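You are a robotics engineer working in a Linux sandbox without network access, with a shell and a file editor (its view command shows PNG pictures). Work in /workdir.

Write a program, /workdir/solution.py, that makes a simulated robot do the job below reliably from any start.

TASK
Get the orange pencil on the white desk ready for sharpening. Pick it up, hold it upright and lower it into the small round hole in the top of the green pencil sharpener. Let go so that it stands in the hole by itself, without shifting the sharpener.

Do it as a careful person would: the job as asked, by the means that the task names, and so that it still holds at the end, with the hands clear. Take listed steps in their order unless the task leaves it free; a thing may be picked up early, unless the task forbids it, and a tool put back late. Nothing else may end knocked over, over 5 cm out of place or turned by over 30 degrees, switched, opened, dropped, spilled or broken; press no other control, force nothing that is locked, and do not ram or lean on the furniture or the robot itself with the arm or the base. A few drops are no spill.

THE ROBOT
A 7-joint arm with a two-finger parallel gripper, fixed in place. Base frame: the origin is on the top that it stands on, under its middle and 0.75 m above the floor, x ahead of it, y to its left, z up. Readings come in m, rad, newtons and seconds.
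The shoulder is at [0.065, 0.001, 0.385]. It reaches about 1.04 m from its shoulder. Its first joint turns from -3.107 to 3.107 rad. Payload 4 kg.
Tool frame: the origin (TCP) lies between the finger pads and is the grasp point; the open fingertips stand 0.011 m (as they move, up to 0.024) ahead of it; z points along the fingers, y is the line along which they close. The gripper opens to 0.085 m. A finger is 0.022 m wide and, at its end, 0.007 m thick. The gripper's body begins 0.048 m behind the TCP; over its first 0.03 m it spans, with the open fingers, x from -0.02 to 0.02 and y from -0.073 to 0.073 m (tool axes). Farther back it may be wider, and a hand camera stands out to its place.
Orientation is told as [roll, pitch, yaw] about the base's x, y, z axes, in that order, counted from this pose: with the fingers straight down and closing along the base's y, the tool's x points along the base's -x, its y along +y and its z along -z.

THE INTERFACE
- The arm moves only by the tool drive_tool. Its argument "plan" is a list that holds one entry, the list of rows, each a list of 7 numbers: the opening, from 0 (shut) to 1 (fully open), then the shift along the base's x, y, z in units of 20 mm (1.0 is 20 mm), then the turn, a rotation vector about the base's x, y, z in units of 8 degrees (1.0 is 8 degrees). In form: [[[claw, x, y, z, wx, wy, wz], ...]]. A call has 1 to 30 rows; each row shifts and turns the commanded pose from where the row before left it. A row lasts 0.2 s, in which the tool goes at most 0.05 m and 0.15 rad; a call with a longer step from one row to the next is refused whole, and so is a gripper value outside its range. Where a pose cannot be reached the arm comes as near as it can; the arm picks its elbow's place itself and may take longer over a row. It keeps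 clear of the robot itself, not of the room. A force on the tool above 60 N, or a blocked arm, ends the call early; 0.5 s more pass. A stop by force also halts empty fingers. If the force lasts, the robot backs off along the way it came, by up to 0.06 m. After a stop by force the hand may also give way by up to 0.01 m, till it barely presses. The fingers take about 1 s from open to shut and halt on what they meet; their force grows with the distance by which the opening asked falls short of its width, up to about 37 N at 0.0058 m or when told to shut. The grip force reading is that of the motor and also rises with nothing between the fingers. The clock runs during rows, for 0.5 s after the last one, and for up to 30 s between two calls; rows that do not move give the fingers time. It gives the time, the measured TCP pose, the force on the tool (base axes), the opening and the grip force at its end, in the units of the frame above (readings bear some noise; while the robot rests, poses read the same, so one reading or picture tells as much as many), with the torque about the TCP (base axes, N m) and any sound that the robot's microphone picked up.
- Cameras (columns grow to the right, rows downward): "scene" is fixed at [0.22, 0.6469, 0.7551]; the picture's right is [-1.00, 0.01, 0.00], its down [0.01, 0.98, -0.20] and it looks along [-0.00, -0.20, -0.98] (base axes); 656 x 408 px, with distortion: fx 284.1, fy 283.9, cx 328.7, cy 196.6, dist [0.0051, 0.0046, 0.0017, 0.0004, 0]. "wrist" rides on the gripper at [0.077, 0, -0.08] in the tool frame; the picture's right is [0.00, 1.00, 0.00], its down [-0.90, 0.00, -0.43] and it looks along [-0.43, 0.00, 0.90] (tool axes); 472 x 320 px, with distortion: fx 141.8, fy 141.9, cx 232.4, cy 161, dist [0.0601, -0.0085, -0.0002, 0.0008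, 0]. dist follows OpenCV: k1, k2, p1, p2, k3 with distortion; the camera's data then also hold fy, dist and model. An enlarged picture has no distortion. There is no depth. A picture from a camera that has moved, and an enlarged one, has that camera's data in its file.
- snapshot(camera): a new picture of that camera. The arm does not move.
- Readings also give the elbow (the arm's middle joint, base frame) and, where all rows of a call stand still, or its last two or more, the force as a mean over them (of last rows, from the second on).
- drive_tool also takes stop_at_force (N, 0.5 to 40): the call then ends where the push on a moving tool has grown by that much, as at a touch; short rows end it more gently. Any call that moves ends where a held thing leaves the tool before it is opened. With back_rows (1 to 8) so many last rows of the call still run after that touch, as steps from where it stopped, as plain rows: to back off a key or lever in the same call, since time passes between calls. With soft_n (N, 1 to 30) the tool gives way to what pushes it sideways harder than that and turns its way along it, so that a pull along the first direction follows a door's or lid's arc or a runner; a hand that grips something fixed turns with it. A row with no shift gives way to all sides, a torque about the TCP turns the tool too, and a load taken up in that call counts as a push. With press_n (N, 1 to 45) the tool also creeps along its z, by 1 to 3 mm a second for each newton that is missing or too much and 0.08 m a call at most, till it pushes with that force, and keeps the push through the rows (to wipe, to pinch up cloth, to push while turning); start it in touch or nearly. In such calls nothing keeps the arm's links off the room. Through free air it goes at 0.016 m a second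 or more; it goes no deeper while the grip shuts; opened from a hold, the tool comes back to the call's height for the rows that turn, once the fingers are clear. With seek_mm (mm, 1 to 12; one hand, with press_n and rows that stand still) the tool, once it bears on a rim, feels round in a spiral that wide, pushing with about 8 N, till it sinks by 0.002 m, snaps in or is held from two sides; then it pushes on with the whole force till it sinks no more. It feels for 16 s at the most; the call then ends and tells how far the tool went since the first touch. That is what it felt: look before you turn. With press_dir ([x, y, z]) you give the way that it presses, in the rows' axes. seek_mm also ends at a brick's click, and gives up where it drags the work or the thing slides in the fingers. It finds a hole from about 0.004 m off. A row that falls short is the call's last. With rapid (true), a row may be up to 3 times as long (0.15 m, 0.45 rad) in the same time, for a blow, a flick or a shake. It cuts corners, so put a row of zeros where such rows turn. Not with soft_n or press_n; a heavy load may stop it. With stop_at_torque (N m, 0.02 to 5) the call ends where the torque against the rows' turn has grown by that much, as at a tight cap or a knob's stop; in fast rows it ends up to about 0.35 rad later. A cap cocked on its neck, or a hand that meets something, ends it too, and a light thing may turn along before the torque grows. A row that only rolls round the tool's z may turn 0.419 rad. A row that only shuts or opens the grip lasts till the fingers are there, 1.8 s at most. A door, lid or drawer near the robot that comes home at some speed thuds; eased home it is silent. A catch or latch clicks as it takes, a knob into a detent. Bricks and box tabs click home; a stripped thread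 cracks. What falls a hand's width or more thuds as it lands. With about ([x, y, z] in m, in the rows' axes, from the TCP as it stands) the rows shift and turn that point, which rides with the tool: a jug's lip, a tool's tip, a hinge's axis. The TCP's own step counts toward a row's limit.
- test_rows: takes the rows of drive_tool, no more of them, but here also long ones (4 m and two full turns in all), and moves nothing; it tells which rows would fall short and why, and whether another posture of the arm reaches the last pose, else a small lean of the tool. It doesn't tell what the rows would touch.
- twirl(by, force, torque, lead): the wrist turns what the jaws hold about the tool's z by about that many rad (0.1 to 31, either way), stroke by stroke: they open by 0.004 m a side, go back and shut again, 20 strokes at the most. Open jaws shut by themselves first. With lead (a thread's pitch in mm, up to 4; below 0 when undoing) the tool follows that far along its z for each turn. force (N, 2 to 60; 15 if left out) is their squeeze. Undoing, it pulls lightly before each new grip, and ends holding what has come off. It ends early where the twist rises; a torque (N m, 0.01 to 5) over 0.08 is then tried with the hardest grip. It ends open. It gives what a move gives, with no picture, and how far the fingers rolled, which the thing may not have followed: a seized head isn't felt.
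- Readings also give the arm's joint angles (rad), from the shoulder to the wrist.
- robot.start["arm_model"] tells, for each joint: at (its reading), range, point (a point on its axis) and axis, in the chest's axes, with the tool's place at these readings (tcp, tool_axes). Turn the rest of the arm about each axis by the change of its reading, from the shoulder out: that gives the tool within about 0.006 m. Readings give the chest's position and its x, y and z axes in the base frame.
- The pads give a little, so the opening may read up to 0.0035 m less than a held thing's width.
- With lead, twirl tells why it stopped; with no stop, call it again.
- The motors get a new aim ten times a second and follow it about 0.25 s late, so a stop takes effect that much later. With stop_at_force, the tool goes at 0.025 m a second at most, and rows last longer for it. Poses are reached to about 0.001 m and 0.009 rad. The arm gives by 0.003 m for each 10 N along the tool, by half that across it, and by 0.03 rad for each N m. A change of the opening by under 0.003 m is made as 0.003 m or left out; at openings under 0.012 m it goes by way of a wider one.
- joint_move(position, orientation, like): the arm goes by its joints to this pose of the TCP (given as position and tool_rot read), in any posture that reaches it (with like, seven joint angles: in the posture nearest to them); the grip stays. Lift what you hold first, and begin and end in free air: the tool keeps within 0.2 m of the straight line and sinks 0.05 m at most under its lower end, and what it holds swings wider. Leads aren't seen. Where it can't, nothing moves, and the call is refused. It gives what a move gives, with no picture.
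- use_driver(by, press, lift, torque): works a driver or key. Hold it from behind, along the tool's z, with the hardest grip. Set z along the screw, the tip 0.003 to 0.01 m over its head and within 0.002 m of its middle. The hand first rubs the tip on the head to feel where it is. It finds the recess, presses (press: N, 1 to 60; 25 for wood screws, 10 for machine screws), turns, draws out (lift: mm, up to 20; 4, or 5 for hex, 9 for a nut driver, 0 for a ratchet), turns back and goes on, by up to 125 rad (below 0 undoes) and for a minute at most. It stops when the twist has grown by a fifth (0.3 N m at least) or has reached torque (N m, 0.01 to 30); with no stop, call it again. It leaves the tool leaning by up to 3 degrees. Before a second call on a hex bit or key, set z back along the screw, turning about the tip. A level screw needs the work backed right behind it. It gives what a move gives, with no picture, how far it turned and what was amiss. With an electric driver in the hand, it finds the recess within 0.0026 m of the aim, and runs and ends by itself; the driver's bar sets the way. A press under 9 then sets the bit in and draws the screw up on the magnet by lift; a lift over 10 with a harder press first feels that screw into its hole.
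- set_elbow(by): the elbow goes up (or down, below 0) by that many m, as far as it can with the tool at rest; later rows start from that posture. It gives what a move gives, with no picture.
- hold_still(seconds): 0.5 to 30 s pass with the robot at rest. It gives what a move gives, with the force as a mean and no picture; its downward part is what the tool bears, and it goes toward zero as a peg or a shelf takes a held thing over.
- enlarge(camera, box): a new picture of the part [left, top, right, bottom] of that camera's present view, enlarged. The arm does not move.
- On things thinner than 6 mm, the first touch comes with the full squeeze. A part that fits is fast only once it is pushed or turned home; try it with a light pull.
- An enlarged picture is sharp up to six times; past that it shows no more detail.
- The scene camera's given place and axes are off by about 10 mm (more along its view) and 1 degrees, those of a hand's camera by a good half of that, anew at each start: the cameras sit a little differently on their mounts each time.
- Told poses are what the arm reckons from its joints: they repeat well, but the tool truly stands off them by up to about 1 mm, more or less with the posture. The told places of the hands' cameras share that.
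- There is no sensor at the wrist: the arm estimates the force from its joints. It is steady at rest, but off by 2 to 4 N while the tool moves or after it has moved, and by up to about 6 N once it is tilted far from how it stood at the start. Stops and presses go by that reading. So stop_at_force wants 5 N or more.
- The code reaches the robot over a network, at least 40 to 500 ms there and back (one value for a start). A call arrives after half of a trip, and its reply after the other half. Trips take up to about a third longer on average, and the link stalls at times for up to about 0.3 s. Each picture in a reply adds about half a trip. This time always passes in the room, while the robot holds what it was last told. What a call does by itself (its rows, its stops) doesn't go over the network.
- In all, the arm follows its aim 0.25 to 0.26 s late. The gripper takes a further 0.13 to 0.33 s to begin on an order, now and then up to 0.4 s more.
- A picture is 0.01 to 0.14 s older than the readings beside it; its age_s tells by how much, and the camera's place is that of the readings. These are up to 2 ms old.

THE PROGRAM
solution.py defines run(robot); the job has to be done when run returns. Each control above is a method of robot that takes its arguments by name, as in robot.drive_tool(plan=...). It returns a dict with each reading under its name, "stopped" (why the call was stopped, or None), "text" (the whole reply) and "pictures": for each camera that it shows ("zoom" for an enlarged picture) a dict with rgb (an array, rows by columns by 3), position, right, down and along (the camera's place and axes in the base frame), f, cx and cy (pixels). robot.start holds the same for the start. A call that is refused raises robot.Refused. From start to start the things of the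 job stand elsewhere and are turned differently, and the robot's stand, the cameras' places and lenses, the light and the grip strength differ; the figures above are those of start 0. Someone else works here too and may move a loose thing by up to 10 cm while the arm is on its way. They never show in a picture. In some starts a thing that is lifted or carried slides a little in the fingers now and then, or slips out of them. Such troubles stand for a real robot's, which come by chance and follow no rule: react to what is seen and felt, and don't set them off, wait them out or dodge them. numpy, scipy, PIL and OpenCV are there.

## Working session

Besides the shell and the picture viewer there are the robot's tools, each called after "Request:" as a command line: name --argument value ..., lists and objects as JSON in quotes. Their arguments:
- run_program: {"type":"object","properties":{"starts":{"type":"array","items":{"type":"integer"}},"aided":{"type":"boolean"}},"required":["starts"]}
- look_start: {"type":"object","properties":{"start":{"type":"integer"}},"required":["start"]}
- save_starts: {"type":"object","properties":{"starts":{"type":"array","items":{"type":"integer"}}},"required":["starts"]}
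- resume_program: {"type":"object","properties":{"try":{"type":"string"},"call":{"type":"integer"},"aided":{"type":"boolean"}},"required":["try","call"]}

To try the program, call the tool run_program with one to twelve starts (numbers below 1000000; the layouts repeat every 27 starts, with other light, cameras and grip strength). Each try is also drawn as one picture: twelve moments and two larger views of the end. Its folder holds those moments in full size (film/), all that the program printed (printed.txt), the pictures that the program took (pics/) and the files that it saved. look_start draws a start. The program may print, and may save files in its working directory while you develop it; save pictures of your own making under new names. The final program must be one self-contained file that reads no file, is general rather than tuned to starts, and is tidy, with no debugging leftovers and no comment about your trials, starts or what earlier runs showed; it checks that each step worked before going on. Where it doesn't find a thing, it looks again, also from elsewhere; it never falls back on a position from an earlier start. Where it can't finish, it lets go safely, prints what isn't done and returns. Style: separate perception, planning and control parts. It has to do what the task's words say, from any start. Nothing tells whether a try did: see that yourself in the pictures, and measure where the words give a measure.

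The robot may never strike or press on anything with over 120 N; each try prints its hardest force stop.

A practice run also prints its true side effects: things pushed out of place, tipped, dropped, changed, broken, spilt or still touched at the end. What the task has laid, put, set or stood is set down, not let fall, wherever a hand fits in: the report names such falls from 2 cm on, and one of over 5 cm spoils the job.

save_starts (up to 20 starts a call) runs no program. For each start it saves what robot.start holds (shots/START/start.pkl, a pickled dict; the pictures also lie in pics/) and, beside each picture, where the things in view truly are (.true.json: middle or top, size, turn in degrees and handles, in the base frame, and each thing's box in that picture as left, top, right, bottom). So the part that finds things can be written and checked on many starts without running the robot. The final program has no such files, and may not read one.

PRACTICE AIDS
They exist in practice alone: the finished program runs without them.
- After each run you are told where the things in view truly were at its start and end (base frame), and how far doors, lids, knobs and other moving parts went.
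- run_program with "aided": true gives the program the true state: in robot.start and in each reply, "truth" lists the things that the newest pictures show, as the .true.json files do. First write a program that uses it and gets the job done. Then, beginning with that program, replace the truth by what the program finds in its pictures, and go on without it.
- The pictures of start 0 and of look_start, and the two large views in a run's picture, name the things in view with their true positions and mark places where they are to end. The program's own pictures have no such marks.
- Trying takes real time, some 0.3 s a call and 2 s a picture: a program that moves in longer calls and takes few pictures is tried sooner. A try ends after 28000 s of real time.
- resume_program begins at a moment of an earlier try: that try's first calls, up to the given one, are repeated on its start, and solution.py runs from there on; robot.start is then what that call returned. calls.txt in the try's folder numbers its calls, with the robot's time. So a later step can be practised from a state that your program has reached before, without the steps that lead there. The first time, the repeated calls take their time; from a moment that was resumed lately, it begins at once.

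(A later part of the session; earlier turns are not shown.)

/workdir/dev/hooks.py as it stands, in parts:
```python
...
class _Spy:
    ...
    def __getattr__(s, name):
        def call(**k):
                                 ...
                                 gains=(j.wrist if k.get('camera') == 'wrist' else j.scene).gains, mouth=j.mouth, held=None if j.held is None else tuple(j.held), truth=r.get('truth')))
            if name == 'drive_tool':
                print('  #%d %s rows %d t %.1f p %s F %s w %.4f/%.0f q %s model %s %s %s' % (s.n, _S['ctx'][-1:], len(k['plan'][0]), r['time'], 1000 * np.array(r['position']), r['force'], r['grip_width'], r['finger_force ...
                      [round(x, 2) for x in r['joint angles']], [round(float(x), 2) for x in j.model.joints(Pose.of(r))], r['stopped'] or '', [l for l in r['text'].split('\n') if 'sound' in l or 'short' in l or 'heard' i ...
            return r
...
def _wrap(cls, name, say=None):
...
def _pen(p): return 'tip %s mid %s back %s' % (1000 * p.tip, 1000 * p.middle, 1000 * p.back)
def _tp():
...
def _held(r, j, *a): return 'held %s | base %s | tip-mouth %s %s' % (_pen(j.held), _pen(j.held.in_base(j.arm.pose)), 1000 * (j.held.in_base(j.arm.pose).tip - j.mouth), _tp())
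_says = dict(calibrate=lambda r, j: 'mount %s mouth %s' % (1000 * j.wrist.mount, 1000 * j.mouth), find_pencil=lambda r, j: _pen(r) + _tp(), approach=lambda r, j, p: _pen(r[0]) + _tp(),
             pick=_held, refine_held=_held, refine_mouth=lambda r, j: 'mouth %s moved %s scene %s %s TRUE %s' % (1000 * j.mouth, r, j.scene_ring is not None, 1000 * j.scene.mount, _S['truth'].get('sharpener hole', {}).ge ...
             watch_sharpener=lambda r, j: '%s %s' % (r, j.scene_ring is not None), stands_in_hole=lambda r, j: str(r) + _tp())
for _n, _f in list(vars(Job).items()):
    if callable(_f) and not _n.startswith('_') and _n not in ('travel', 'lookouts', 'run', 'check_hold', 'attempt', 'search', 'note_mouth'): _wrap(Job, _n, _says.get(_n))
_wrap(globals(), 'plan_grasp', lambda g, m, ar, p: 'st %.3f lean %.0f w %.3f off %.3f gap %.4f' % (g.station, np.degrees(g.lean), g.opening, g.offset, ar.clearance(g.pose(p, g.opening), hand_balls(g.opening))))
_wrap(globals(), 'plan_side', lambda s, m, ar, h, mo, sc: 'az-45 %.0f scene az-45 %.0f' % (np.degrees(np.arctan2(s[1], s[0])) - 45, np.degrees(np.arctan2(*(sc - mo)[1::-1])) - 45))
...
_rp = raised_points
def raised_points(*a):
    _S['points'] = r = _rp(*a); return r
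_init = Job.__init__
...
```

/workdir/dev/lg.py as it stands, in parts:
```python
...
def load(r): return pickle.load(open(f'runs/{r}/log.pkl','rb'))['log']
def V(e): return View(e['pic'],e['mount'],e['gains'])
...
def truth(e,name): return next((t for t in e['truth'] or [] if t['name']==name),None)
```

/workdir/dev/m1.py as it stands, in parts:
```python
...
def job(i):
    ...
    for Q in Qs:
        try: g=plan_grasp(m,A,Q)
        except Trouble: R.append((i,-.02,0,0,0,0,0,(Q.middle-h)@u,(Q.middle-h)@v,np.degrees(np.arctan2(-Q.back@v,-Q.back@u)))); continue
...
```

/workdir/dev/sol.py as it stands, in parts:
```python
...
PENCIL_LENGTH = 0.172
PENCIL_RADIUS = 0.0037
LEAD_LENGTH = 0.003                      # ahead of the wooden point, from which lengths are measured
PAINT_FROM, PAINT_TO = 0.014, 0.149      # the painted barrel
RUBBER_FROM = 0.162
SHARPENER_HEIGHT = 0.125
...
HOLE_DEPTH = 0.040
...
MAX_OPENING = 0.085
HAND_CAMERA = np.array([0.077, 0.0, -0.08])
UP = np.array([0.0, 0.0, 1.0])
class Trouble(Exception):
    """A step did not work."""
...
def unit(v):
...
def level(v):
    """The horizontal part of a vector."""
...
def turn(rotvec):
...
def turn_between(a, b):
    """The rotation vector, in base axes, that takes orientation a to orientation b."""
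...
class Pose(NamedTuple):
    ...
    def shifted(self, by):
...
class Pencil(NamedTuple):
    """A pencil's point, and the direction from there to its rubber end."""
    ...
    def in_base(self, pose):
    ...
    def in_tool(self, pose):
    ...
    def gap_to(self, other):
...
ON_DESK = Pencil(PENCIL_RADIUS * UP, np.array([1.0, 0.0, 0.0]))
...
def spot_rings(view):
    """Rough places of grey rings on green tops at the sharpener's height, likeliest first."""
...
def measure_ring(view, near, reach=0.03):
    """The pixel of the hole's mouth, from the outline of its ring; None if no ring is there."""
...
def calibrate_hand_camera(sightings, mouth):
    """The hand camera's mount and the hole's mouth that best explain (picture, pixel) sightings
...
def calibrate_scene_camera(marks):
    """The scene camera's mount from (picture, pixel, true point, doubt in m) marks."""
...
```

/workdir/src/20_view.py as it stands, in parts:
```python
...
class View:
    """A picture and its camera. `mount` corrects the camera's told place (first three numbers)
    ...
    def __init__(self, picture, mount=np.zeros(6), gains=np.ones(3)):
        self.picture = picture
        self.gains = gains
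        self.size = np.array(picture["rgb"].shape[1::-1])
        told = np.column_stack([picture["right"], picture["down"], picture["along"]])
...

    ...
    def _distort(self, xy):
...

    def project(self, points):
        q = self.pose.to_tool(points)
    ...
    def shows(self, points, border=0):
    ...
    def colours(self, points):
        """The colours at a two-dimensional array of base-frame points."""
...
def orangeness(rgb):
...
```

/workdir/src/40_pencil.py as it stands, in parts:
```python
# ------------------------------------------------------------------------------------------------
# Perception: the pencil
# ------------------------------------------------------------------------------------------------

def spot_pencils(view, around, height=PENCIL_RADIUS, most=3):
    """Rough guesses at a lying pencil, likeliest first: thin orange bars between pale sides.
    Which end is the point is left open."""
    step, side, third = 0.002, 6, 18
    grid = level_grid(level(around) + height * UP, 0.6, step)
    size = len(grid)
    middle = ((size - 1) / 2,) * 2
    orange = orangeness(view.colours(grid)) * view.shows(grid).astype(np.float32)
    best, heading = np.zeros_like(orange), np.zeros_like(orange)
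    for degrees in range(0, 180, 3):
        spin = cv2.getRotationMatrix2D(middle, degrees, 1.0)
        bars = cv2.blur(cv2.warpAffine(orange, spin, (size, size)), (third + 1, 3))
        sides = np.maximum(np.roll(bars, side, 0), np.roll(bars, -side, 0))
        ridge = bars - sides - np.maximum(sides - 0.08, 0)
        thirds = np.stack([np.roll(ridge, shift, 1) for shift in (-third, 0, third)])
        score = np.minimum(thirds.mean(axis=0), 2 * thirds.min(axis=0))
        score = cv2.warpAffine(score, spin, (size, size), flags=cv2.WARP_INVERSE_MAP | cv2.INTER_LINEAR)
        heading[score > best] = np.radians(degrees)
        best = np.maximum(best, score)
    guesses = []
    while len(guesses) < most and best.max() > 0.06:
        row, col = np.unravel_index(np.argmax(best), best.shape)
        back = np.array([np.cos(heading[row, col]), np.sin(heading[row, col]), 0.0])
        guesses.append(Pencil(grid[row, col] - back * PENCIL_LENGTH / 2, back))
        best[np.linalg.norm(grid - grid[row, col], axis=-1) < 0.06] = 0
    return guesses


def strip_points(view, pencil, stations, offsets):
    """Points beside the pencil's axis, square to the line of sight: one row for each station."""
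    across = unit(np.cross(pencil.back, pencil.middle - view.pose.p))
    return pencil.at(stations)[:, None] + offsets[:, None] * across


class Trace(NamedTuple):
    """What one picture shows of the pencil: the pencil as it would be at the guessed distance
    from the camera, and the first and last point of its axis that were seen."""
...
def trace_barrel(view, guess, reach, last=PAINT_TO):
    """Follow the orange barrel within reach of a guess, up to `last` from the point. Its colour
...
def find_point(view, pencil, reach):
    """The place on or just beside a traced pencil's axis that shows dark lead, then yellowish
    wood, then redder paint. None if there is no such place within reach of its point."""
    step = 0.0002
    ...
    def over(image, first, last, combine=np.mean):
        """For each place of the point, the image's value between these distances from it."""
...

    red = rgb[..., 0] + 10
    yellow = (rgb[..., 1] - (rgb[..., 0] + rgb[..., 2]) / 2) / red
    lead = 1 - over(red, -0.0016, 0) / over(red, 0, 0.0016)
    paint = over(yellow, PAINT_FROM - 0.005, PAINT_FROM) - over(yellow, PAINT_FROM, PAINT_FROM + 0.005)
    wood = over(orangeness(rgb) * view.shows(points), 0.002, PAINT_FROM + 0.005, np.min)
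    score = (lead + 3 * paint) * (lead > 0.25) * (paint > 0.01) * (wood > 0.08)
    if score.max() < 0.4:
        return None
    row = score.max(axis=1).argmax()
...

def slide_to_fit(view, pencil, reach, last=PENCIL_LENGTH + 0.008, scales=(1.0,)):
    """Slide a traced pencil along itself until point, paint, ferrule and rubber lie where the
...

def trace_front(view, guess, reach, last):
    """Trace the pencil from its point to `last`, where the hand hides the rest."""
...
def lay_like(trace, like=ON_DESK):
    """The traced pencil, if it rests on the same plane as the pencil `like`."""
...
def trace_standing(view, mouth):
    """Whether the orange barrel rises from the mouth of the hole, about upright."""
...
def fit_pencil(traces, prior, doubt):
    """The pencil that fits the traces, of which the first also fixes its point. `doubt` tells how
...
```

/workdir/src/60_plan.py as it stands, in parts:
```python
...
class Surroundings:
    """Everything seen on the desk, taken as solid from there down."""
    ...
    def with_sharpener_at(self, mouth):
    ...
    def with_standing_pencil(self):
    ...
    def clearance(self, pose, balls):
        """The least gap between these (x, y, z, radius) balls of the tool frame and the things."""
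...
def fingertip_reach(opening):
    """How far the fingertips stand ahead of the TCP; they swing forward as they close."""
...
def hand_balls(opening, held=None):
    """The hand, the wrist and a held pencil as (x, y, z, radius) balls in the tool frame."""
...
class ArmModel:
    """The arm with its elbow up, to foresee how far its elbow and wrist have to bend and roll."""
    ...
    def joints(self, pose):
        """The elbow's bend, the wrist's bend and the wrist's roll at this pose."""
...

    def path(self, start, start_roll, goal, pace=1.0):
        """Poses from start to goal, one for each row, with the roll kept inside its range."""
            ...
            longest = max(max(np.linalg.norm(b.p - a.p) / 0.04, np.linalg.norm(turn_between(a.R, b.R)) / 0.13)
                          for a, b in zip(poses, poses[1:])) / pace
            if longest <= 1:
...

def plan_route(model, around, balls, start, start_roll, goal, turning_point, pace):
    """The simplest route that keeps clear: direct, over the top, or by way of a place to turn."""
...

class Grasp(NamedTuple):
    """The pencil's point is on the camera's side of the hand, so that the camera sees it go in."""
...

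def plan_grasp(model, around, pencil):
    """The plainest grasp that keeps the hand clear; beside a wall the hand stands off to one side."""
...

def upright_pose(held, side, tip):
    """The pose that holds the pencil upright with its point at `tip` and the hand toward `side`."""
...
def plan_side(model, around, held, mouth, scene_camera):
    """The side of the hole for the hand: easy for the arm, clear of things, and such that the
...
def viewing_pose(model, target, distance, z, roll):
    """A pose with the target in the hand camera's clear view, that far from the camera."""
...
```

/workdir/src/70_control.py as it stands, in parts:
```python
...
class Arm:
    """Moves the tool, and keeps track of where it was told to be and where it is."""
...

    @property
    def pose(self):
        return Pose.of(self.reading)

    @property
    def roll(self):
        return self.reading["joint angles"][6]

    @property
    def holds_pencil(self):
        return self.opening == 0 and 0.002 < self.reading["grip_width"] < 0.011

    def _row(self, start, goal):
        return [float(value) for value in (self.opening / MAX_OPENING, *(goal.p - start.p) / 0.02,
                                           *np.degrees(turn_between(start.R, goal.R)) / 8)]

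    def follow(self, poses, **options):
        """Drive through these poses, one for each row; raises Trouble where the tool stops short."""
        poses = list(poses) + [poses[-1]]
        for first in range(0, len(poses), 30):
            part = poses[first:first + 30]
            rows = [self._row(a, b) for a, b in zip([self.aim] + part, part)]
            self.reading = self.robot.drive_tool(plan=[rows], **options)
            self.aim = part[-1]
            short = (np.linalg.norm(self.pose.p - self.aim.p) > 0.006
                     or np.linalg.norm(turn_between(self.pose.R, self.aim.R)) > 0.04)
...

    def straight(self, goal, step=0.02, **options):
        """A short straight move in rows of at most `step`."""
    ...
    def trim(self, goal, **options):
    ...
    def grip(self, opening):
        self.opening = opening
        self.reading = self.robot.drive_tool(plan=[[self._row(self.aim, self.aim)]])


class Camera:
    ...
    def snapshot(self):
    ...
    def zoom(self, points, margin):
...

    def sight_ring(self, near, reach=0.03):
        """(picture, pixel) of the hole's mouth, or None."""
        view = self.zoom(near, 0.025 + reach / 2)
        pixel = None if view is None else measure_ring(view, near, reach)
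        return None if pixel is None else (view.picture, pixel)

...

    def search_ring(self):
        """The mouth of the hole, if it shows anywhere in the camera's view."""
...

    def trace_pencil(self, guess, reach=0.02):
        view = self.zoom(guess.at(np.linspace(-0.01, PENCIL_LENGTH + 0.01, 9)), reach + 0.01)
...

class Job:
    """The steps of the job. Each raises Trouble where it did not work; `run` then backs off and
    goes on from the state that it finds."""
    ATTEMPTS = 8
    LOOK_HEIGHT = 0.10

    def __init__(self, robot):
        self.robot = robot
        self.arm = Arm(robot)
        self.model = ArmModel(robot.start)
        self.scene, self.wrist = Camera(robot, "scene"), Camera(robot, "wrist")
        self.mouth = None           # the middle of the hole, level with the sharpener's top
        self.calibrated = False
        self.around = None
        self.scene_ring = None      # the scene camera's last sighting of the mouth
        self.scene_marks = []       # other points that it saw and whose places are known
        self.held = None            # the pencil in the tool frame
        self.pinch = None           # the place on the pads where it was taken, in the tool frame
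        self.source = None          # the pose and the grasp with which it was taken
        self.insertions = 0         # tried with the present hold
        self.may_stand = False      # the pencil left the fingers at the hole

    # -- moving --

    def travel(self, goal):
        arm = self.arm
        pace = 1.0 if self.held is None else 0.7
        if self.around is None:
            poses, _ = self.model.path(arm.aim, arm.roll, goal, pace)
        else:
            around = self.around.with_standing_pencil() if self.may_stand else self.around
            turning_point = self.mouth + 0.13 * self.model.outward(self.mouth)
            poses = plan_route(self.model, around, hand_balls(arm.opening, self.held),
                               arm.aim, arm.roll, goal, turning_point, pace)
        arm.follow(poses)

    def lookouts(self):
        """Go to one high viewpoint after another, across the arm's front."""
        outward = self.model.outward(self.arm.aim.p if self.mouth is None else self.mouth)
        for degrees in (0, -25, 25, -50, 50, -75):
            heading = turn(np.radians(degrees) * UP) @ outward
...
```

```bash
cd /workdir && python - <<'EOF'
# ---------- perception ----------
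p='src/40_pencil.py'; s=open(p).read()
old=s[s.index('    red = rgb[..., 0] + 10\n'):s.index('    if score.max() < 0.4:')]
new='''    red = rgb[..., 0] + 10
    tint = rgb[..., 1:] / red[..., None]
    lead = 1 - over(red, -0.0016, 0) / over(red, 0, 0.0016)
    paint = np.linalg.norm(over(tint, PAINT_FROM - 0.004, PAINT_FROM) - over(tint, PAINT_FROM, PAINT_FROM + 0.004),
                           axis=-1)
    wood = over(orangeness(rgb) * view.shows(points), 0.002, PAINT_FROM + 0.004, np.min)
    score = (lead + np.minimum(paint, 0.2)) * (lead > 0.25) * (paint > 0.04) * (wood > 0.08)
'''
s=s.replace(old,new)
s=s.replace('''shows dark lead, then yellowish
    wood, then redder paint.''','''shows dark lead, then tan wood,
    then paint of another tint.''')
old=s[s.index('def slide_to_fit('):s.index('def trace_front(')]
new='''def slide_to_fit(view, pencil, scales):
    """Slide a traced pencil along itself until wood, paint, ferrule and rubber lie where the
    picture has them. Gives the misfit (0 is perfect), the pencil and its apparent scale."""
    step, reach = 0.0005, 0.06
    stations = np.arange(-0.02 - reach, scales[-1] * PENCIL_LENGTH + 0.02 + reach, step)
    offsets = PENCIL_RADIUS * np.r_[-2.0, 2.0, np.linspace(-0.7, 0.7, 5)]
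    points = strip_points(view, pencil, stations, offsets)
    coloured = np.clip(ndimage.uniform_filter1d(orangeness(view.colours(points)), 3, axis=0) / 0.12 - 0.5, 0, 1)
    beside, along = coloured[:, :2].mean(axis=1), coloured[:, 2:].max(axis=1)
    seen = view.shows(points[:, 4])
    model_at = np.arange(-0.012, PENCIL_LENGTH + 0.012, step)
    outside = (model_at < -LEAD_LENGTH) | (model_at > PENCIL_LENGTH)
    model = ((model_at > 0.001) & (model_at < PAINT_TO)) | ((model_at > RUBBER_FROM) & ~outside)
    shifts = np.arange(-reach, reach, step)
    fits = []
    for scale in scales:
        at = shifts[:, None] + scale * model_at
        error = np.interp(at, stations, along) - np.where(outside, np.interp(at, stations, beside), model)
        misfit = np.mean(np.where(np.interp(at, stations, seen) > 0.5, error ** 2, 0.2), axis=1)
        fits.append((misfit.min(), shifts[np.argmin(misfit)], scale))
    misfit, shift, scale = min(fits)
    return misfit, Pencil(pencil.at(shift), pencil.back), scale


def trace_whole(view, guess, reach=0.02):
    """Trace a pencil that shows from end to end, and tell its point from its rubber."""
    trace = trace_barrel(view, guess, reach)
    if trace is None:
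        return None
    flipped = Pencil(trace.pencil.at(PENCIL_LENGTH), -trace.pencil.back)
    fits = sorted((slide_to_fit(view, way, np.arange(0.86, 1.2, 0.01)) for way in (trace.pencil, flipped)),
                  key=lambda fit: fit[0])
    if fits[0][0] > 0.06 or fits[1][0] - fits[0][0] < 0.015:
        return None
    _, pencil, scale = fits[0]
    nearer = Pencil(view.pose.p + (pencil.tip - view.pose.p) / scale, pencil.back)
    return trace_barrel(view, nearer, 0.003)


'''
s=s.replace(old,new)
open(p,'w').write(s)

p='src/20_view.py'; s=open(p).read()
s=s.replace("        self.picture = picture\n        self.gains = gains\n","        self.picture, self.mount, self.gains = picture, mount, gains\n")
s=s.replace('''    def project(self, points):''','''    def undistorted(self):
        pixels = np.stack(np.meshgrid(*map(np.arange, self.size)), axis=-1)
        source = self._distort((pixels - self.centre) / self.focal) * self.focal + self.centre
        rgb = cv2.remap(self.picture["rgb"], source.astype(np.float32), None, cv2.INTER_LINEAR,
                        borderMode=cv2.BORDER_REPLICATE)
        return View({**self.picture, "rgb": rgb, "dist": np.zeros(5)}, self.mount, self.gains)

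    def project(self, points):''')
open(p,'w').write(s)

open('src/50_stereo.py','w').write('''# ------------------------------------------------------------------------------------------------
# Perception: the things around
# ------------------------------------------------------------------------------------------------

def stereo_points(views, closest):
    """Base-frame points on edges and print, no nearer to the camera than `closest`, by a plane
    sweep through views that are shifted against the first one."""
    reference, *others = views = [view.undistorted() for view in views]
    window = (5, 5)

    def detail(view):
        root = np.sqrt(view.rgb + 10)
        return cv2.GaussianBlur(root, (0, 0), 0.7) - cv2.GaussianBlur(root, (0, 0), 2.5)

    def local_product(a, b):
        return cv2.blur(cv2.transform(a * b, np.ones((1, 3))), window)

    def per_depth(pixels):
        rays = reference.rays(pixels)
        return rays / (rays @ reference.pose.R[:, 2])[:, None]

    own, *images = map(detail, views)
    power = local_product(own, own)
    floor = 2 * np.percentile(power, 15) + 0.003
    slope = np.linalg.norm(np.hypot(*np.gradient(own, axis=(0, 1))), axis=-1)
    rows, cols = np.nonzero((slope > 0.8 * ndimage.maximum_filter(slope, 5)) & (power > floor))
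    corners = np.float32([[0, 0], [1, 0], [0, 1], [1, 1]] * reference.size)
    baseline = max(np.linalg.norm(view.pose.p - reference.pose.p) for view in others)
    step = 0.55 / (reference.focal[0] * baseline)
    nearness = np.arange(step, 1 / closest, step)
    scores = np.zeros((len(nearness), len(rows)))
    for score, near in zip(scores, nearness):
        for view, image in zip(others, images):
            there = view.project(reference.pose.p + per_depth(corners) / near).astype(np.float32)
            other = cv2.warpPerspective(image, cv2.getPerspectiveTransform(there, corners), reference.size)
            score += (2 * local_product(own, other) / (power + local_product(other, other) + floor))[rows, cols]
    scores /= len(others)
    best = np.clip(scores.argmax(axis=0), 1, len(nearness) - 2)
    before, peak, after = (scores[best + k, np.arange(len(rows))] for k in (-1, 0, 1))
    rival = np.where(np.abs(np.arange(len(nearness))[:, None] - best) > 4, scores, -1).max(axis=0)
    near = nearness[best] + step * np.clip((after - before) / (4 * peak - 2 * (before + after) + 1e-6), -0.5, 0.5)
    sure = (peak > 0.8) & (peak - rival > 0.15) & (near > 1.0)
    return reference.pose.p + per_depth(np.column_stack([cols, rows])[sure]) / near[sure, None]


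def raised_points(points, lowest, pencil):
    """Those stereo points that belong to things standing on the desk, other than the pencil."""
    points = points[(points[:, 2] > lowest) & (points[:, 2] < 0.5)]
    offsets = points - pencil.at(np.clip((points - pencil.tip) @ pencil.back, 0, PENCIL_LENGTH))
    points = points[np.linalg.norm(offsets * [1, 1, 0.4], axis=1) > 0.008]
    return points[KDTree(points).query_ball_point(points, 0.010, return_length=True) >= 3]


''')

# ---------- planning ----------
p='src/60_plan.py'; s=open(p).read()
s=s.replace("def path(self, start, start_roll, goal, pace=1.0):","def path(self, start, start_roll, goal):")
s=s.replace("for a, b in zip(poses, poses[1:])) / pace","for a, b in zip(poses, poses[1:]))")
old=s[s.index('def plan_route('):s.index('class Grasp(')]
new='''def clear_spot(model, mouth):
    """A place on the desk beyond the sharpener, with room to turn the hand."""
    return level(mouth) + 0.16 * model.outward(mouth)


def plan_route(model, around, balls, start, start_roll, goal):
    """The simplest, lowest route that keeps clear: direct, over the top, or by way of the spot
    where there is room to turn."""
    def raised(pose, height):
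        return [pose.shifted((height - pose.p[2]) * UP)] if height > pose.p[2] + 0.01 else []

    def moved(pose, height):
        point = clear_spot(model, around.mouth) + max(height, min(pose.p[2], 0.26)) * UP
        return [model.pose(point, pose.R[:, 2], model.joints(pose)[2])]

    options = [[]]
    for height in (0.10, 0.18, 0.27):
        up, down = raised(start, height), raised(goal, height)
        away, toward = moved(start, height), moved(goal, height)
        options += [away, toward, up + down, up + away, toward + down, up + away + toward + down]
    wanted = min(0.03, around.clearance(start, balls) - 0.003, around.clearance(goal, balls) - 0.003)
    routes = []
    for stops in options:
        poses, roll = [start], start_roll
        for stop in stops + [goal]:
            leg, roll = model.path(poses[-1], roll, stop)
            poses += leg
        lack = max(0, wanted - min(around.clearance(pose, balls) for pose in poses))
        strain = max(map(model.strain, poses)) - max(model.strain(start), model.strain(goal))
        routes.append((lack + 0.1 * strain, poses[1:]))
        if routes[-1][0] < 0.001:
            break
    fault, poses = min(routes, key=lambda route: route[0])
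    if fault > 0.025:
        raise Trouble("there is no clear route to the next pose")
    return poses


def fit_to_insert(held, station):
    """Whether a pencil held like this reaches the hole's floor, with its point in the hand
    camera's view."""
    ahead = held.tip - HAND_CAMERA
    return 0.059 < station < 0.135 and ahead[0] < 0.26 * ahead[2]


'''
s=s.replace(old,new)
old=s[s.index('def plan_grasp('):s.index('def upright_pose(')]
new='''    def held(self):
        """The pencil in the tool frame, once the fingers have closed."""
        return ON_DESK.in_tool(self._replace(offset=0.0).pose(ON_DESK, 2 * PENCIL_RADIUS))


def plan_grasp(model, around, pencil, failed):
    """The plainest grasp that keeps the hand clear and away from the places where it has failed.
    Beside a wall the hand stands off to one side. In a tight spot the pencil is taken near an
    end, to be laid down elsewhere."""
    spreads = [(0.028, 0.0), (0.020, 0.0)] + [(opening, side * (opening / 2 - 0.008))
                                              for opening in (0.04, 0.06, MAX_OPENING) for side in (-1, 1)]
    ranked = []
    for station, lean, (opening, offset) in product(np.arange(0.03, 0.151, 0.01), np.radians([0, 7, 15, 22, 30]),
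                                                    spreads):
        grasp = Grasp(station, lean, opening, offset)
        pose = grasp.pose(pencil, opening)
        gap = min(around.clearance(grasp.pose(pencil, w), hand_balls(w))
                  for w in (opening, opening / 2, 2 * PENCIL_RADIUS))
        cost = (300 * max(0, 0.008 - gap) + 40 * max(0, 0.025 - gap) + 25 * abs(offset)
                + 15 * abs(opening - 0.028) + 20 * abs(station - 0.085) + 1.5 * abs(lean - np.radians(15))
                + 20 * model.strain(pose) + 1.0 * (not fit_to_insert(grasp.held(), station))
                + 100 * sum(max(0, 0.03 - np.linalg.norm(place - pose.p)) for place in failed))
        ranked.append((cost, gap, grasp))
    _, gap, grasp = min(ranked)
    if gap < -0.005:
        raise Trouble("the hand does not fit round the pencil where it lies")
    return grasp


def plan_lay_down(model, around, grasp, held):
    """The pose that lays the held pencil on the desk where there is most room."""
    outward = model.outward(around.mouth)
    across = np.cross(UP, outward)
    ranked = []
    for out, aside, degrees in product((-0.02, 0.01), (-0.03, 0.0, 0.03), (-110, -90, -70, 70, 90, 110)):
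        back = turn(np.radians(degrees) * UP) @ outward
        middle = clear_spot(model, around.mouth) + out * outward + aside * across + PENCIL_RADIUS * UP
        pencil = Pencil(middle - back * grasp.station, back)
        pose = grasp._replace(offset=0.0).pose(pencil, 2 * PENCIL_RADIUS)
        ranked.append((min(around.clearance(pose, hand_balls(0.03, way)) for way in (held, grasp.held())), pose))
    return max(ranked, key=lambda item: item[0])[1]


'''
s=s.replace(old,new.replace("    def held","PLACEHOLDER",1))
s=s.replace("\n\n\nPLACEHOLDER","\n\n    def held")
open(p,'w').write(s)
EOF
python - <<'EOF'
p='/workdir/src/70_control.py'; s=open(p).read()
old=s[s.index('    def follow(self'):s.index('    def straight(self')]
new='''    @property
    def lag(self):
        """How far the tool, or a point 0.1 m from it, is from its aim."""
        pose = self.pose
        return max(np.linalg.norm(pose.p - self.aim.p), 0.1 * np.linalg.norm(turn_between(pose.R, self.aim.R)))

    def _drive(self, poses, **options):
        rows = [self._row(a, b) for a, b in zip([self.aim] + poses, poses)]
        self.reading = self.robot.drive_tool(plan=[rows], **options)
        self.aim = poses[-1]
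        if self.reading["stopped"] or self.lag > 0.03:
            self.aim = self.pose
            raise Trouble(self.reading["stopped"] or "the arm fell short of its aim")

    def follow(self, poses, **options):
        """Drive through these poses, one for each row; raises Trouble where the tool stops short."""
        poses = list(poses) + [poses[-1]]
        for first in range(0, len(poses), 30):
            self._drive(poses[first:first + 30], **options)
        if self.lag > 0.004:
            self._drive([self.aim] * 2)
        if self.lag > 0.004:
            self.aim = self.pose

'''
s=s.replace(old,new)
s=s.replace('''        self.reading = self.robot.drive_tool(plan=[[self._row(self.aim, self.aim)]])
''','''        self._drive([self.aim])

    def raise_elbow(self):
        """Bring back an elbow that has drifted to one side."""
        if abs(self.reading["joint angles"][2]) > 0.4:
            self.reading = self.robot.set_elbow(by=0.2)
            self.aim = self.pose
''')
s=s[:s.index('class Job:')]+'''class Job:
    """The steps of the job. Each raises Trouble where it did not work; `run` then backs off and
    goes on from the state that it finds."""
    ATTEMPTS = 10
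    LOOK_HEIGHT = 0.10

    def __init__(self, robot):
        self.robot = robot
        self.arm = Arm(robot)
        self.model = ArmModel(robot.start)
        self.scene, self.wrist = Camera(robot, "scene"), Camera(robot, "wrist")
        self.mouth = None           # the middle of the hole, level with the sharpener's top
        self.calibrated = False
        self.around = None
        self.scene_ring = None      # the scene camera's last sighting of the mouth
        self.scene_marks = []       # other points that it saw and whose places are known
        self.failed = []            # places where a grasp did not work
        self.grasp = None
        self.held = None            # the pencil in the tool frame
        self.insertions = 0         # tried with the present hold
        self.may_stand = False      # the pencil left the fingers at the hole

    # -- moving --

    def travel(self, goal):
        arm = self.arm
        arm.raise_elbow()
        if self.around is None:
            poses, _ = self.model.path(arm.aim, arm.roll, goal)
        else:
            around = self.around.with_standing_pencil() if self.may_stand else self.around
            poses = plan_route(self.model, around, hand_balls(arm.opening, self.held), arm.aim, arm.roll, goal)
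        arm.follow(poses)

    def search(self, look):
        """What `look` first finds from high viewpoints across the arm's front, or None."""
        outward = self.model.outward(self.arm.aim.p if self.mouth is None else self.mouth)
        for degrees in (0, -25, 25, -50, 50, -75):
            heading = turn(np.radians(degrees) * UP) @ outward
            point = level(self.model.shoulder) + 0.44 * heading + 0.40 * UP
            self.travel(self.model.pose(point, 0.3 * heading - UP, np.pi / 2))
            if (found := look()) is not None:
                return found
        return None

    # -- finding the sharpener --

    def find_sharpener(self):
        self.mouth = self.scene.search_ring()
        if self.mouth is None:
            self.mouth = self.search(self.wrist.search_ring)
        if self.mouth is None:
            raise Trouble("the sharpener's hole was not found")

    def calibrate(self):
        """Look at the hole from several poses, which gives its place and the hand camera's mount."""
        outward = self.model.outward(self.mouth)
        sightings = []
        for distance, inward, roll in ((0.32, 0.0, 1.6), (0.17, 0.0, 2.4), (0.18, 0.45, 1.3),
                                       (0.17, 0.0, -0.7), (0.26, 0.15, 0.3)):
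            self.travel(viewing_pose(self.model, self.mouth, distance, -UP - inward * outward, roll))
            sightings.append(self.wrist.find_ring(self.mouth))
            if sightings[-1] is None:
                raise Trouble("the hand camera does not see the hole")
            self.mouth = self.wrist.place(sightings[-1])
        mount, mouth, miss = calibrate_hand_camera(sightings, self.mouth)
        if miss > 0.0015:
            raise Trouble("the views of the hole disagree")
        self.wrist.mount, self.mouth, self.calibrated = mount, mouth, True

    def sharpener_moved(self, mouth):
        self.mouth, self.scene_ring = mouth, None
        if self.around is not None:
            self.around = self.around.with_sharpener_at(mouth)
        raise Trouble("the sharpener has been moved")

    def check_by_scene(self):
        """Check with the scene camera that the sharpener is still in place; tells whether it showed."""
        sighting = self.scene.find_ring(self.mouth)
        if sighting is None:
            return False
        shift = self.scene.place(sighting) - self.scene.place(self.scene_ring or sighting)
        if np.linalg.norm(shift) > 0.005:
            self.sharpener_moved(self.mouth + shift)
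        self.scene_ring = sighting
        return True

    def check_by_wrist(self):
        """The same with the hand camera. Gives the place on its line of sight nearest to the
        supposed mouth, or None."""
        sighting = self.wrist.find_ring(self.mouth)
        if sighting is None:
            return None
        view = self.wrist.view(sighting[0])
        ray = view.rays(sighting[1])
        nearest = view.pose.p + ray * (ray @ (self.mouth - view.pose.p))
        if np.linalg.norm(nearest - self.mouth) > 0.005:
            self.sharpener_moved(self.wrist.place(sighting))
        return nearest

    # -- finding the pencil --

    def survey(self):
        """Map the things on the desk from above the sharpener, and find the pencil."""
        outward = self.model.outward(self.mouth)
        point = level(self.model.shoulder) + 0.44 * outward + 0.37 * UP
        middle = self.model.pose(point, 0.5 * outward - UP, np.pi / 2)
        beyond = level(self.mouth) + 0.25 * outward + np.outer([-0.17, 0.17], np.cross(UP, outward))
        wide, close = [], []
        for x, y in ((0.06, 0), (0, 0.06), (-0.06, 0), (0, -0.06), (0, 0)):
            self.travel(middle.shifted(middle.R @ np.array([x, y, 0.0])))
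            wide.insert(0, self.wrist.snapshot())
            close.insert(0, self.wrist.zoom([beyond - 0.13 * outward, beyond + 0.13 * outward], 0.02))
        self.check_by_wrist()
        self.check_by_scene()
        pencil = self.find_pencil()
        points = [raised_points(stereo_points(wide, 0.14), 0.012, pencil),
                  raised_points(stereo_points(close, 0.25), 0.004, pencil)]
        self.around = Surroundings(np.vstack(points), self.mouth)
        return pencil

    def find_pencil(self):
        """The lying pencil. Where both cameras see it, its ends also mark the scene camera."""
        by_wrist, by_scene = self.wrist.search_pencil(self.mouth), self.scene.search_pencil(self.mouth)
        if by_wrist and by_scene and not self.scene_marks:
            pencil, ends = lay_like(by_wrist), np.array([0.0, PENCIL_LENGTH])
            if pencil.gap_to(lay_like(by_scene)) < 0.06:
                pixels = by_scene.view.project(by_scene.pencil.at(ends))
                self.scene_marks = [(by_scene.view.picture, pixel, point, 0.002)
                                    for pixel, point in zip(pixels, pencil.at(ends))]
        trace = by_wrist or by_scene or self.search(lambda: self.wrist.search_pencil(self.mouth))
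        if trace is None:
            raise Trouble("the pencil was not found")
        self.may_stand = False
        return lay_like(trace)

    # -- picking up --

    def lies_between_fingers(self, pencil, grasp):
        """Whether the pencil is still where the grasp expects it."""
        view = self.wrist.snapshot()
        if fit_to_insert(grasp.held(), grasp.station):
            trace = self.wrist.trace_point(pencil, grasp.station - 0.012)
            return trace is not None and np.linalg.norm(lay_like(trace, pencil).tip - pencil.tip) < 0.006
        trace = trace_barrel(view, pencil, 0.008)
        return trace is not None and np.linalg.norm(trace.pencil.at(grasp.station) - pencil.at(grasp.station)) < 0.004

    def approach(self, pencil):
        """Come down to just over the pencil, looking again on the way. Gives it and the grasp."""
        arm = self.arm
        for _ in range(5):
            grasp = plan_grasp(self.model, self.around, pencil, self.failed)
            self.travel(grasp.pose(pencil, grasp.opening).shifted(self.LOOK_HEIGHT * UP))
            arm.grip(max(grasp.opening, 0.04))
            self.wrist.snapshot()
            trace = (self.wrist.trace_pencil(pencil) or self.wrist.search_pencil(self.mouth)
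                     or self.scene.search_pencil(self.mouth))
            if trace is None:
                raise Trouble("the pencil is no longer under the hand")
            expected, pencil = pencil, lay_like(trace, pencil)
            if pencil.gap_to(expected) > 0.008:
                continue
            self.check_by_scene()
            arm.grip(grasp.opening)
            arm.raise_elbow()
            low = grasp.pose(pencil, grasp.opening)
            self.failed.append(low.p)
            arm.straight(low.shifted(0.06 * UP))
            arm.straight(low.shifted(0.015 * UP), step=0.005, stop_at_force=8)
            self.failed.pop()
            if self.lies_between_fingers(pencil, grasp):
                return pencil, grasp
            arm.straight(low.shifted(self.LOOK_HEIGHT * UP))
        raise Trouble("the pencil does not stay in place")

    def pick(self, pencil):
        arm = self.arm
        pencil, grasp = self.approach(pencil)
        opening, low = grasp.opening, grasp.pose(pencil, grasp.opening)
        self.failed.append(low.p)
        arm.trim(low.shifted(0.004 * UP), step=0.003, stop_at_force=7)
        arm.trim(low, step=0.002)
        if arm.pose.p[2] > low.p[2] + 0.003:
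            raise Trouble("the hand came to rest on something")
        while opening > 0.03:       # the fingertips sink as they close, so the hand rises in step
            opening = next(w for w in np.arange(opening, 0.02, -0.001)
                           if w < 0.029 or fingertip_reach(w) > fingertip_reach(opening) + 0.0015)
            arm.trim(grasp.pose(pencil, opening))
            arm.grip(opening)
        arm.grip(0)
        if not arm.holds_pencil:
            raise Trouble("the fingers closed on nothing")
        self.failed.pop()
        drawn = Pencil(pencil.tip + grasp.offset * arm.pose.R[:, 1], pencil.back)
        self.grasp, self.held, self.insertions = grasp, drawn.in_tool(arm.pose), 0
        self.wrist.snapshot()
        if trace := self.wrist.trace_point(drawn, grasp.station - 0.012):
            self.held = lay_like(trace, drawn).in_tool(arm.pose)
        arm.straight(arm.aim.shifted(0.03 * UP), step=0.008)
        self.check_hold()

    def check_hold(self):
        if not self.arm.holds_pencil:
            raise Trouble("the pencil slipped out of the fingers")

    def lay_down(self):
        """Lay the held pencil on a clear part of the desk."""
        pose = plan_lay_down(self.model, self.around, self.grasp, self.held)
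        self.travel(pose.shifted(0.05 * UP))
        with suppress(Trouble):     # a touch ends the way down
            self.arm.straight(pose.shifted(0.002 * UP), step=0.003, stop_at_force=8)
        self.held = None
        self.back_off()

    # -- inserting --

    @property
    def station(self):
        """How far from its point the pencil is held."""
        return (self.grasp.held().at(self.grasp.station) - self.held.tip) @ self.held.back

    def confirm_mouth(self):
        """Check the hole's place, and bring it and the scene camera into line with the hand
        camera's view."""
        nearest = self.check_by_wrist()
        if not self.check_by_scene() and nearest is None:
            raise Trouble("the hole is not under the pencil")
        if nearest is not None:
            self.mouth = nearest
        if self.scene_ring is not None:
            self.scene.mount = calibrate_scene_camera(self.scene_marks + [(*self.scene_ring, self.mouth, 0.0002)])

    def measure_hold(self):
        """Measure how the pencil now sits in the fingers, with both cameras where they see it."""
        self.check_hold()
        pose = self.arm.pose
        guess = self.held.in_base(pose)
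        self.wrist.snapshot()
        trace = self.wrist.trace_point(guess, self.station - 0.012)
        if trace is None:           # it may have slid as far as its rubber
            self.held = Pencil(self.held.at(self.station - PENCIL_LENGTH), self.held.back)
            raise Trouble("the pencil's point does not show")
        traces = [trace]
        if self.scene.mount.any() and (view := self.scene.zoom(guess.at(np.linspace(0, PAINT_TO, 4)), 0.02)):
            traces += filter(None, [trace_barrel(view, guess, 0.015)])
        self.held = fit_pencil(traces, guess, (self.station, 0.002, 0.03)).in_tool(pose)
        if not fit_to_insert(self.held, self.station):
            raise Trouble("the pencil has slid in the fingers")

    def line_up(self, side):
        """Bring the pencil upright, with its point just over the middle of the hole."""
        arm = self.arm
        self.travel(upright_pose(self.held, side, self.mouth + 0.03 * UP))
        self.confirm_mouth()
        for _ in range(6):
            self.measure_hold()
            goal = upright_pose(self.held, side, self.mouth + 0.012 * UP)
            miss = self.held.in_base(arm.pose).tip - self.held.in_base(goal).tip
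            if (np.linalg.norm(level(miss)) < 0.001 and abs(miss[2]) < 0.003
                    and np.linalg.norm(turn_between(arm.pose.R, goal.R)) < 0.02):
                return
            arm.trim(goal, step=0.006, stop_at_force=8)
        raise Trouble("the pencil's point does not settle over the hole")

    def insert(self):
        self.insertions += 1
        if self.insertions > 1:
            self.measure_hold()
        side = plan_side(self.model, self.around, self.held, self.mouth, self.scene.position)
        self.line_up(side)
        for depth in (0.004, 0.018, HOLE_DEPTH - 0.003):
            self.arm.trim(upright_pose(self.held, side, self.mouth - depth * UP), step=0.002, stop_at_force=6)
            self.check_hold()
        self.held, self.may_stand = None, True
        self.back_off()

    def stands_in_hole(self):
        """Look from above and to one side whether the pencil stands in the hole."""
        side = unit(level(self.arm.aim.p - self.mouth))
        roll = self.model.joints(self.arm.aim)[2]
        self.travel(viewing_pose(self.model, self.mouth + 0.05 * UP, 0.28, -side - 0.9 * UP, roll))
        for camera in (self.wrist, self.scene):
            camera.snapshot()
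            view = camera.zoom([self.mouth, self.mouth + 0.11 * UP], 0.035)
            if view is not None and trace_standing(view, self.mouth):
                return True
        return False

    # -- the whole job --

    def back_off(self):
        """Get the hand clear, opening it unless it carries the pencil."""
        arm = self.arm
        at_hole = self.grasp is not None and np.linalg.norm(level(arm.aim.p - self.mouth)) < 0.06
        if self.held is not None and not arm.holds_pencil:
            self.held, self.may_stand = None, at_hole
        if self.held is None and arm.opening < 0.02:
            arm.grip(0.02)
            if at_hole and self.may_stand:
                arm.grip(0.06)
                arm.straight(arm.aim.shifted(0.05 * unit(level(-arm.aim.R[:, 2])) + 0.01 * UP), step=0.01)
        height = SHARPENER_HEIGHT + PENCIL_LENGTH + 0.02 if at_hole else self.LOOK_HEIGHT + 0.03
        arm.straight(arm.aim.shifted(max(height - arm.aim.p[2], 0) * UP), step=0.015)

    def attempt(self):
        """Go on from the present state; tells whether the job is done."""
        if not self.calibrated:
            self.find_sharpener()
            self.calibrate()
        if self.held is None:
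            if self.may_stand and self.stands_in_hole():
                return True
            self.pick(self.survey())
        if self.insertions >= 2 or not fit_to_insert(self.held, self.station):
            self.lay_down()
            return False
        self.insert()
        return self.stands_in_hole()

    def run(self):
        faults = (Trouble, self.robot.Refused)
        for _ in range(self.ATTEMPTS):
            try:
                if self.attempt():
                    print("The pencil stands in the sharpener.")
                    return
            except faults as fault:
                print(f"A step failed: {fault}.")
                with suppress(*faults):
                    self.back_off()
        if self.held is not None:
            with suppress(*faults):
                self.lay_down()
        print("Not done: the pencil is not standing in the sharpener.")


def run(robot):
    Job(robot).run()
'''
old=s[s.index('    def search_ring(self):'):s.index('    def trace_pencil(self')]
new='''    def find_ring(self, near=None):
        """A sighting in a new picture: near that place if it is there, or else anywhere."""
        whole = self.snapshot()
        sighting = None if near is None else self.sight_ring(near)
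        for guess in [] if sighting else spot_rings(whole)[:2]:
            sighting = sighting or self.sight_ring(guess)
        return sighting

    def search_ring(self):
        sighting = self.find_ring()
        return None if sighting is None else self.place(sighting)

    def trace_point(self, guess, last):
        """A trace of the pencil from its point to `last`, or None."""
        view = self.zoom(guess.at(np.linspace(-0.025, last, 6)), 0.01)
        return None if view is None else trace_front(view, guess, 0.008, last)

'''
s=s.replace(old,new)
s=s.replace('''    def sight_ring(self, near, reach=0.03):
        """(picture, pixel) of the hole's mouth, or None."""
        view = self.zoom(near, 0.025 + reach / 2)
        pixel = None if view is None else measure_ring(view, near, reach)
''','''    def sight_ring(self, near):
        """(picture, pixel) of the hole's mouth, or None."""
        view = self.zoom(near, 0.045)
        pixel = None if view is None else measure_ring(view, near, 0.04)
''')
open(p,'w').write(s)

p='/workdir/dev/hooks.py'; s=open(p).read()
a=s.index('_says = dict('); b=s.index('for _n, _f in list(vars(Job)')
s=s[:a]+'''_says = dict(calibrate=lambda r, j: 'mount %s mouth %s' % (1000 * j.wrist.mount, 1000 * j.mouth), find_pencil=lambda r, j: _pen(r) + _tp(), approach=lambda r, j, p: _pen(r[0]) + _tp(),
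             pick=_held, measure_hold=_held, confirm_mouth=lambda r, j: 'mouth %s scene %s %s TRUE %s' % (1000 * j.mouth, j.scene_ring is not None, 1000 * j.scene.mount, _S['truth'].get('sharpener hole', {}).get('top')),
             check_by_scene=lambda r, j: r, check_by_wrist=lambda r, j: None if r is None else 1000 * (r - j.mouth), lies_between_fingers=lambda r, *a: r, lay_down=lambda *a: '', stands_in_hole=lambda r, j: str(r) + _tp())
_wrap(Camera, 'trace_point'); _wrap(Camera, 'trace_pencil'); _wrap(Camera, 'search_pencil'); _wrap(Camera, 'find_ring')
'''+s[b:]
s=s.replace("'search', 'note_mouth')","'search')").replace("lambda g, m, ar, p: 'st","lambda g, m, ar, p, f: 'st")
s=s.replace("_S['points'] = r = _rp(*a); return r","r = _rp(*a); _S.setdefault('points', []).append(r); return r")
s=s.replace("if name == 'drive_tool':","if name in ('drive_tool', 'set_elbow'):").replace("len(k['plan'][0])","len(k['plan'][0]) if 'plan' in k else -1")
open(p,'w').write(s)
EOF
cd /workdir; ./build.sh dev && python -c "import solution"; sed -i "s/plan_grasp(m,A,Q)/plan_grasp(m,A,Q,[])/; s/Pool(8)/Pool(2)/" dev/m1.py; python dev/a4.py
cat > dev/w1.py <<'EOF'
from lg import *
import glob
# whole-pencil traces on logged enlargements
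R=[]
for f in sorted(glob.glob('runs/00[56]_start*/log.pkl')):
    r=f.split('/')[1]
    for e in load(r):
        if e['kind']=='enlarge' and e['ctx'].split('/')[-1] in('find_pencil','approach') and truth(e,'pencil') and e['held'] is None:
            t=truth(e,'pencil'); a=np.radians(t['yaw']); b=-np.array([np.cos(a),np.sin(a),0]); c=np.array(t['centre']); c[2]=.0037; T=Pencil(c-.086*b,b); v=V(e)
            if not v.shows(T.at(np.array([0,.172]))).all(): continue
            tb=trace_barrel(v,T,.03)
            if tb is None: print(r,e['n'],e['cam'],'nobarrel'); continue
            P=tb.pencil; f1=slide_to_fit(v,P,np.arange(.86,1.2,.01)); f2=slide_to_fit(v,Pencil(P.at(.172),-P.back),np.arange(.86,1.2,.01))
            R.append((e['cam']=='wrist',f1[0],f2[0]-f1[0],f1[2],1000*(f1[1].tip-T.tip)@b))
            if f1[0]>.05 or f2[0]-f1[0]<.02: print(r,e['n'],e['cam'],e['ctx'][-8:],np.round(R[-1],3).tolist())
R=np.array(R,float); np.set_printoptions(precision=3)
for k in (0,1): print((R[:,0]==k).sum()); print(np.percentile(R[R[:,0]==k][:,1:],[0,10,50,90,100],axis=0))
EOF
python dev/w1.py
```

```text
005_start7 40 nobarrel
006_start1 46 nopoint
006_start15 46 nopoint
[[0.28 0.44 0.  ]
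 [0.64 0.87 0.57]
 [1.54 1.96 1.04]]
005_start9 31 scene d_pencil [0.0, 0.006, -0.002, 1.04, 2.0]
005_start9 35 wrist approach [1.0, 0.007, 0.006, 1.05, -1.5]
006_start0 51 wrist approach [1.0, 0.13, 0.04, 1.0, -2.493]
006_start11 79 wrist d_pencil [1.0, 0.009, 0.014, 1.02, -2.499]
006_start11 81 scene d_pencil [0.0, 0.006, 0.018, 1.02, -5.499]
006_start11 116 wrist d_pencil [1.0, 0.005, 0.02, 1.03, -2.999]
006_start11 118 scene d_pencil [0.0, 0.005, 0.019, 1.02, -5.0]
006_start11 171 wrist d_pencil [1.0, 0.008, 0.011, 1.03, -2.999]
006_start11 173 scene d_pencil [0.0, 0.005, 0.012, 1.02, -5.0]
006_start11 226 wrist d_pencil [1.0, 0.006, 0.004, 1.03, -2.999]
006_start11 228 scene d_pencil [0.0, 0.006, 0.003, 1.02, -4.999]
006_start11 232 wrist approach [1.0, 0.004, 0.018, 1.04, -0.999]
006_start6 194 wrist d_pencil [1.0, 0.023, 0.02, 0.98, 5.0]
006_start8 51 wrist approach [1.0, 0.142, 0.024, 0.86, -4.0]
006_start8 53 wrist approach [1.0, 0.133, 0.025, 0.88, -3.0]
006_start8 55 wrist approach [1.0, 0.141, 0.007, 0.86, -29.999]
47
[[ 0.003 -0.002  1.    -9.   ]
 [ 0.004  0.02   1.01  -8.495]
 [ 0.005  0.05   1.02  -3.996]
 [ 0.011  0.051  1.03   7.2  ]
 [ 0.021  0.074  1.04  10.501]]
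136
[[  0.003   0.004   0.86  -29.999]
 [  0.005   0.03    1.     -3.5  ]
 [  0.006   0.049   1.02   -1.5  ]
 [  0.01    0.053   1.05    0.   ]
 [  0.142   0.075   1.07    5.   ]]
```

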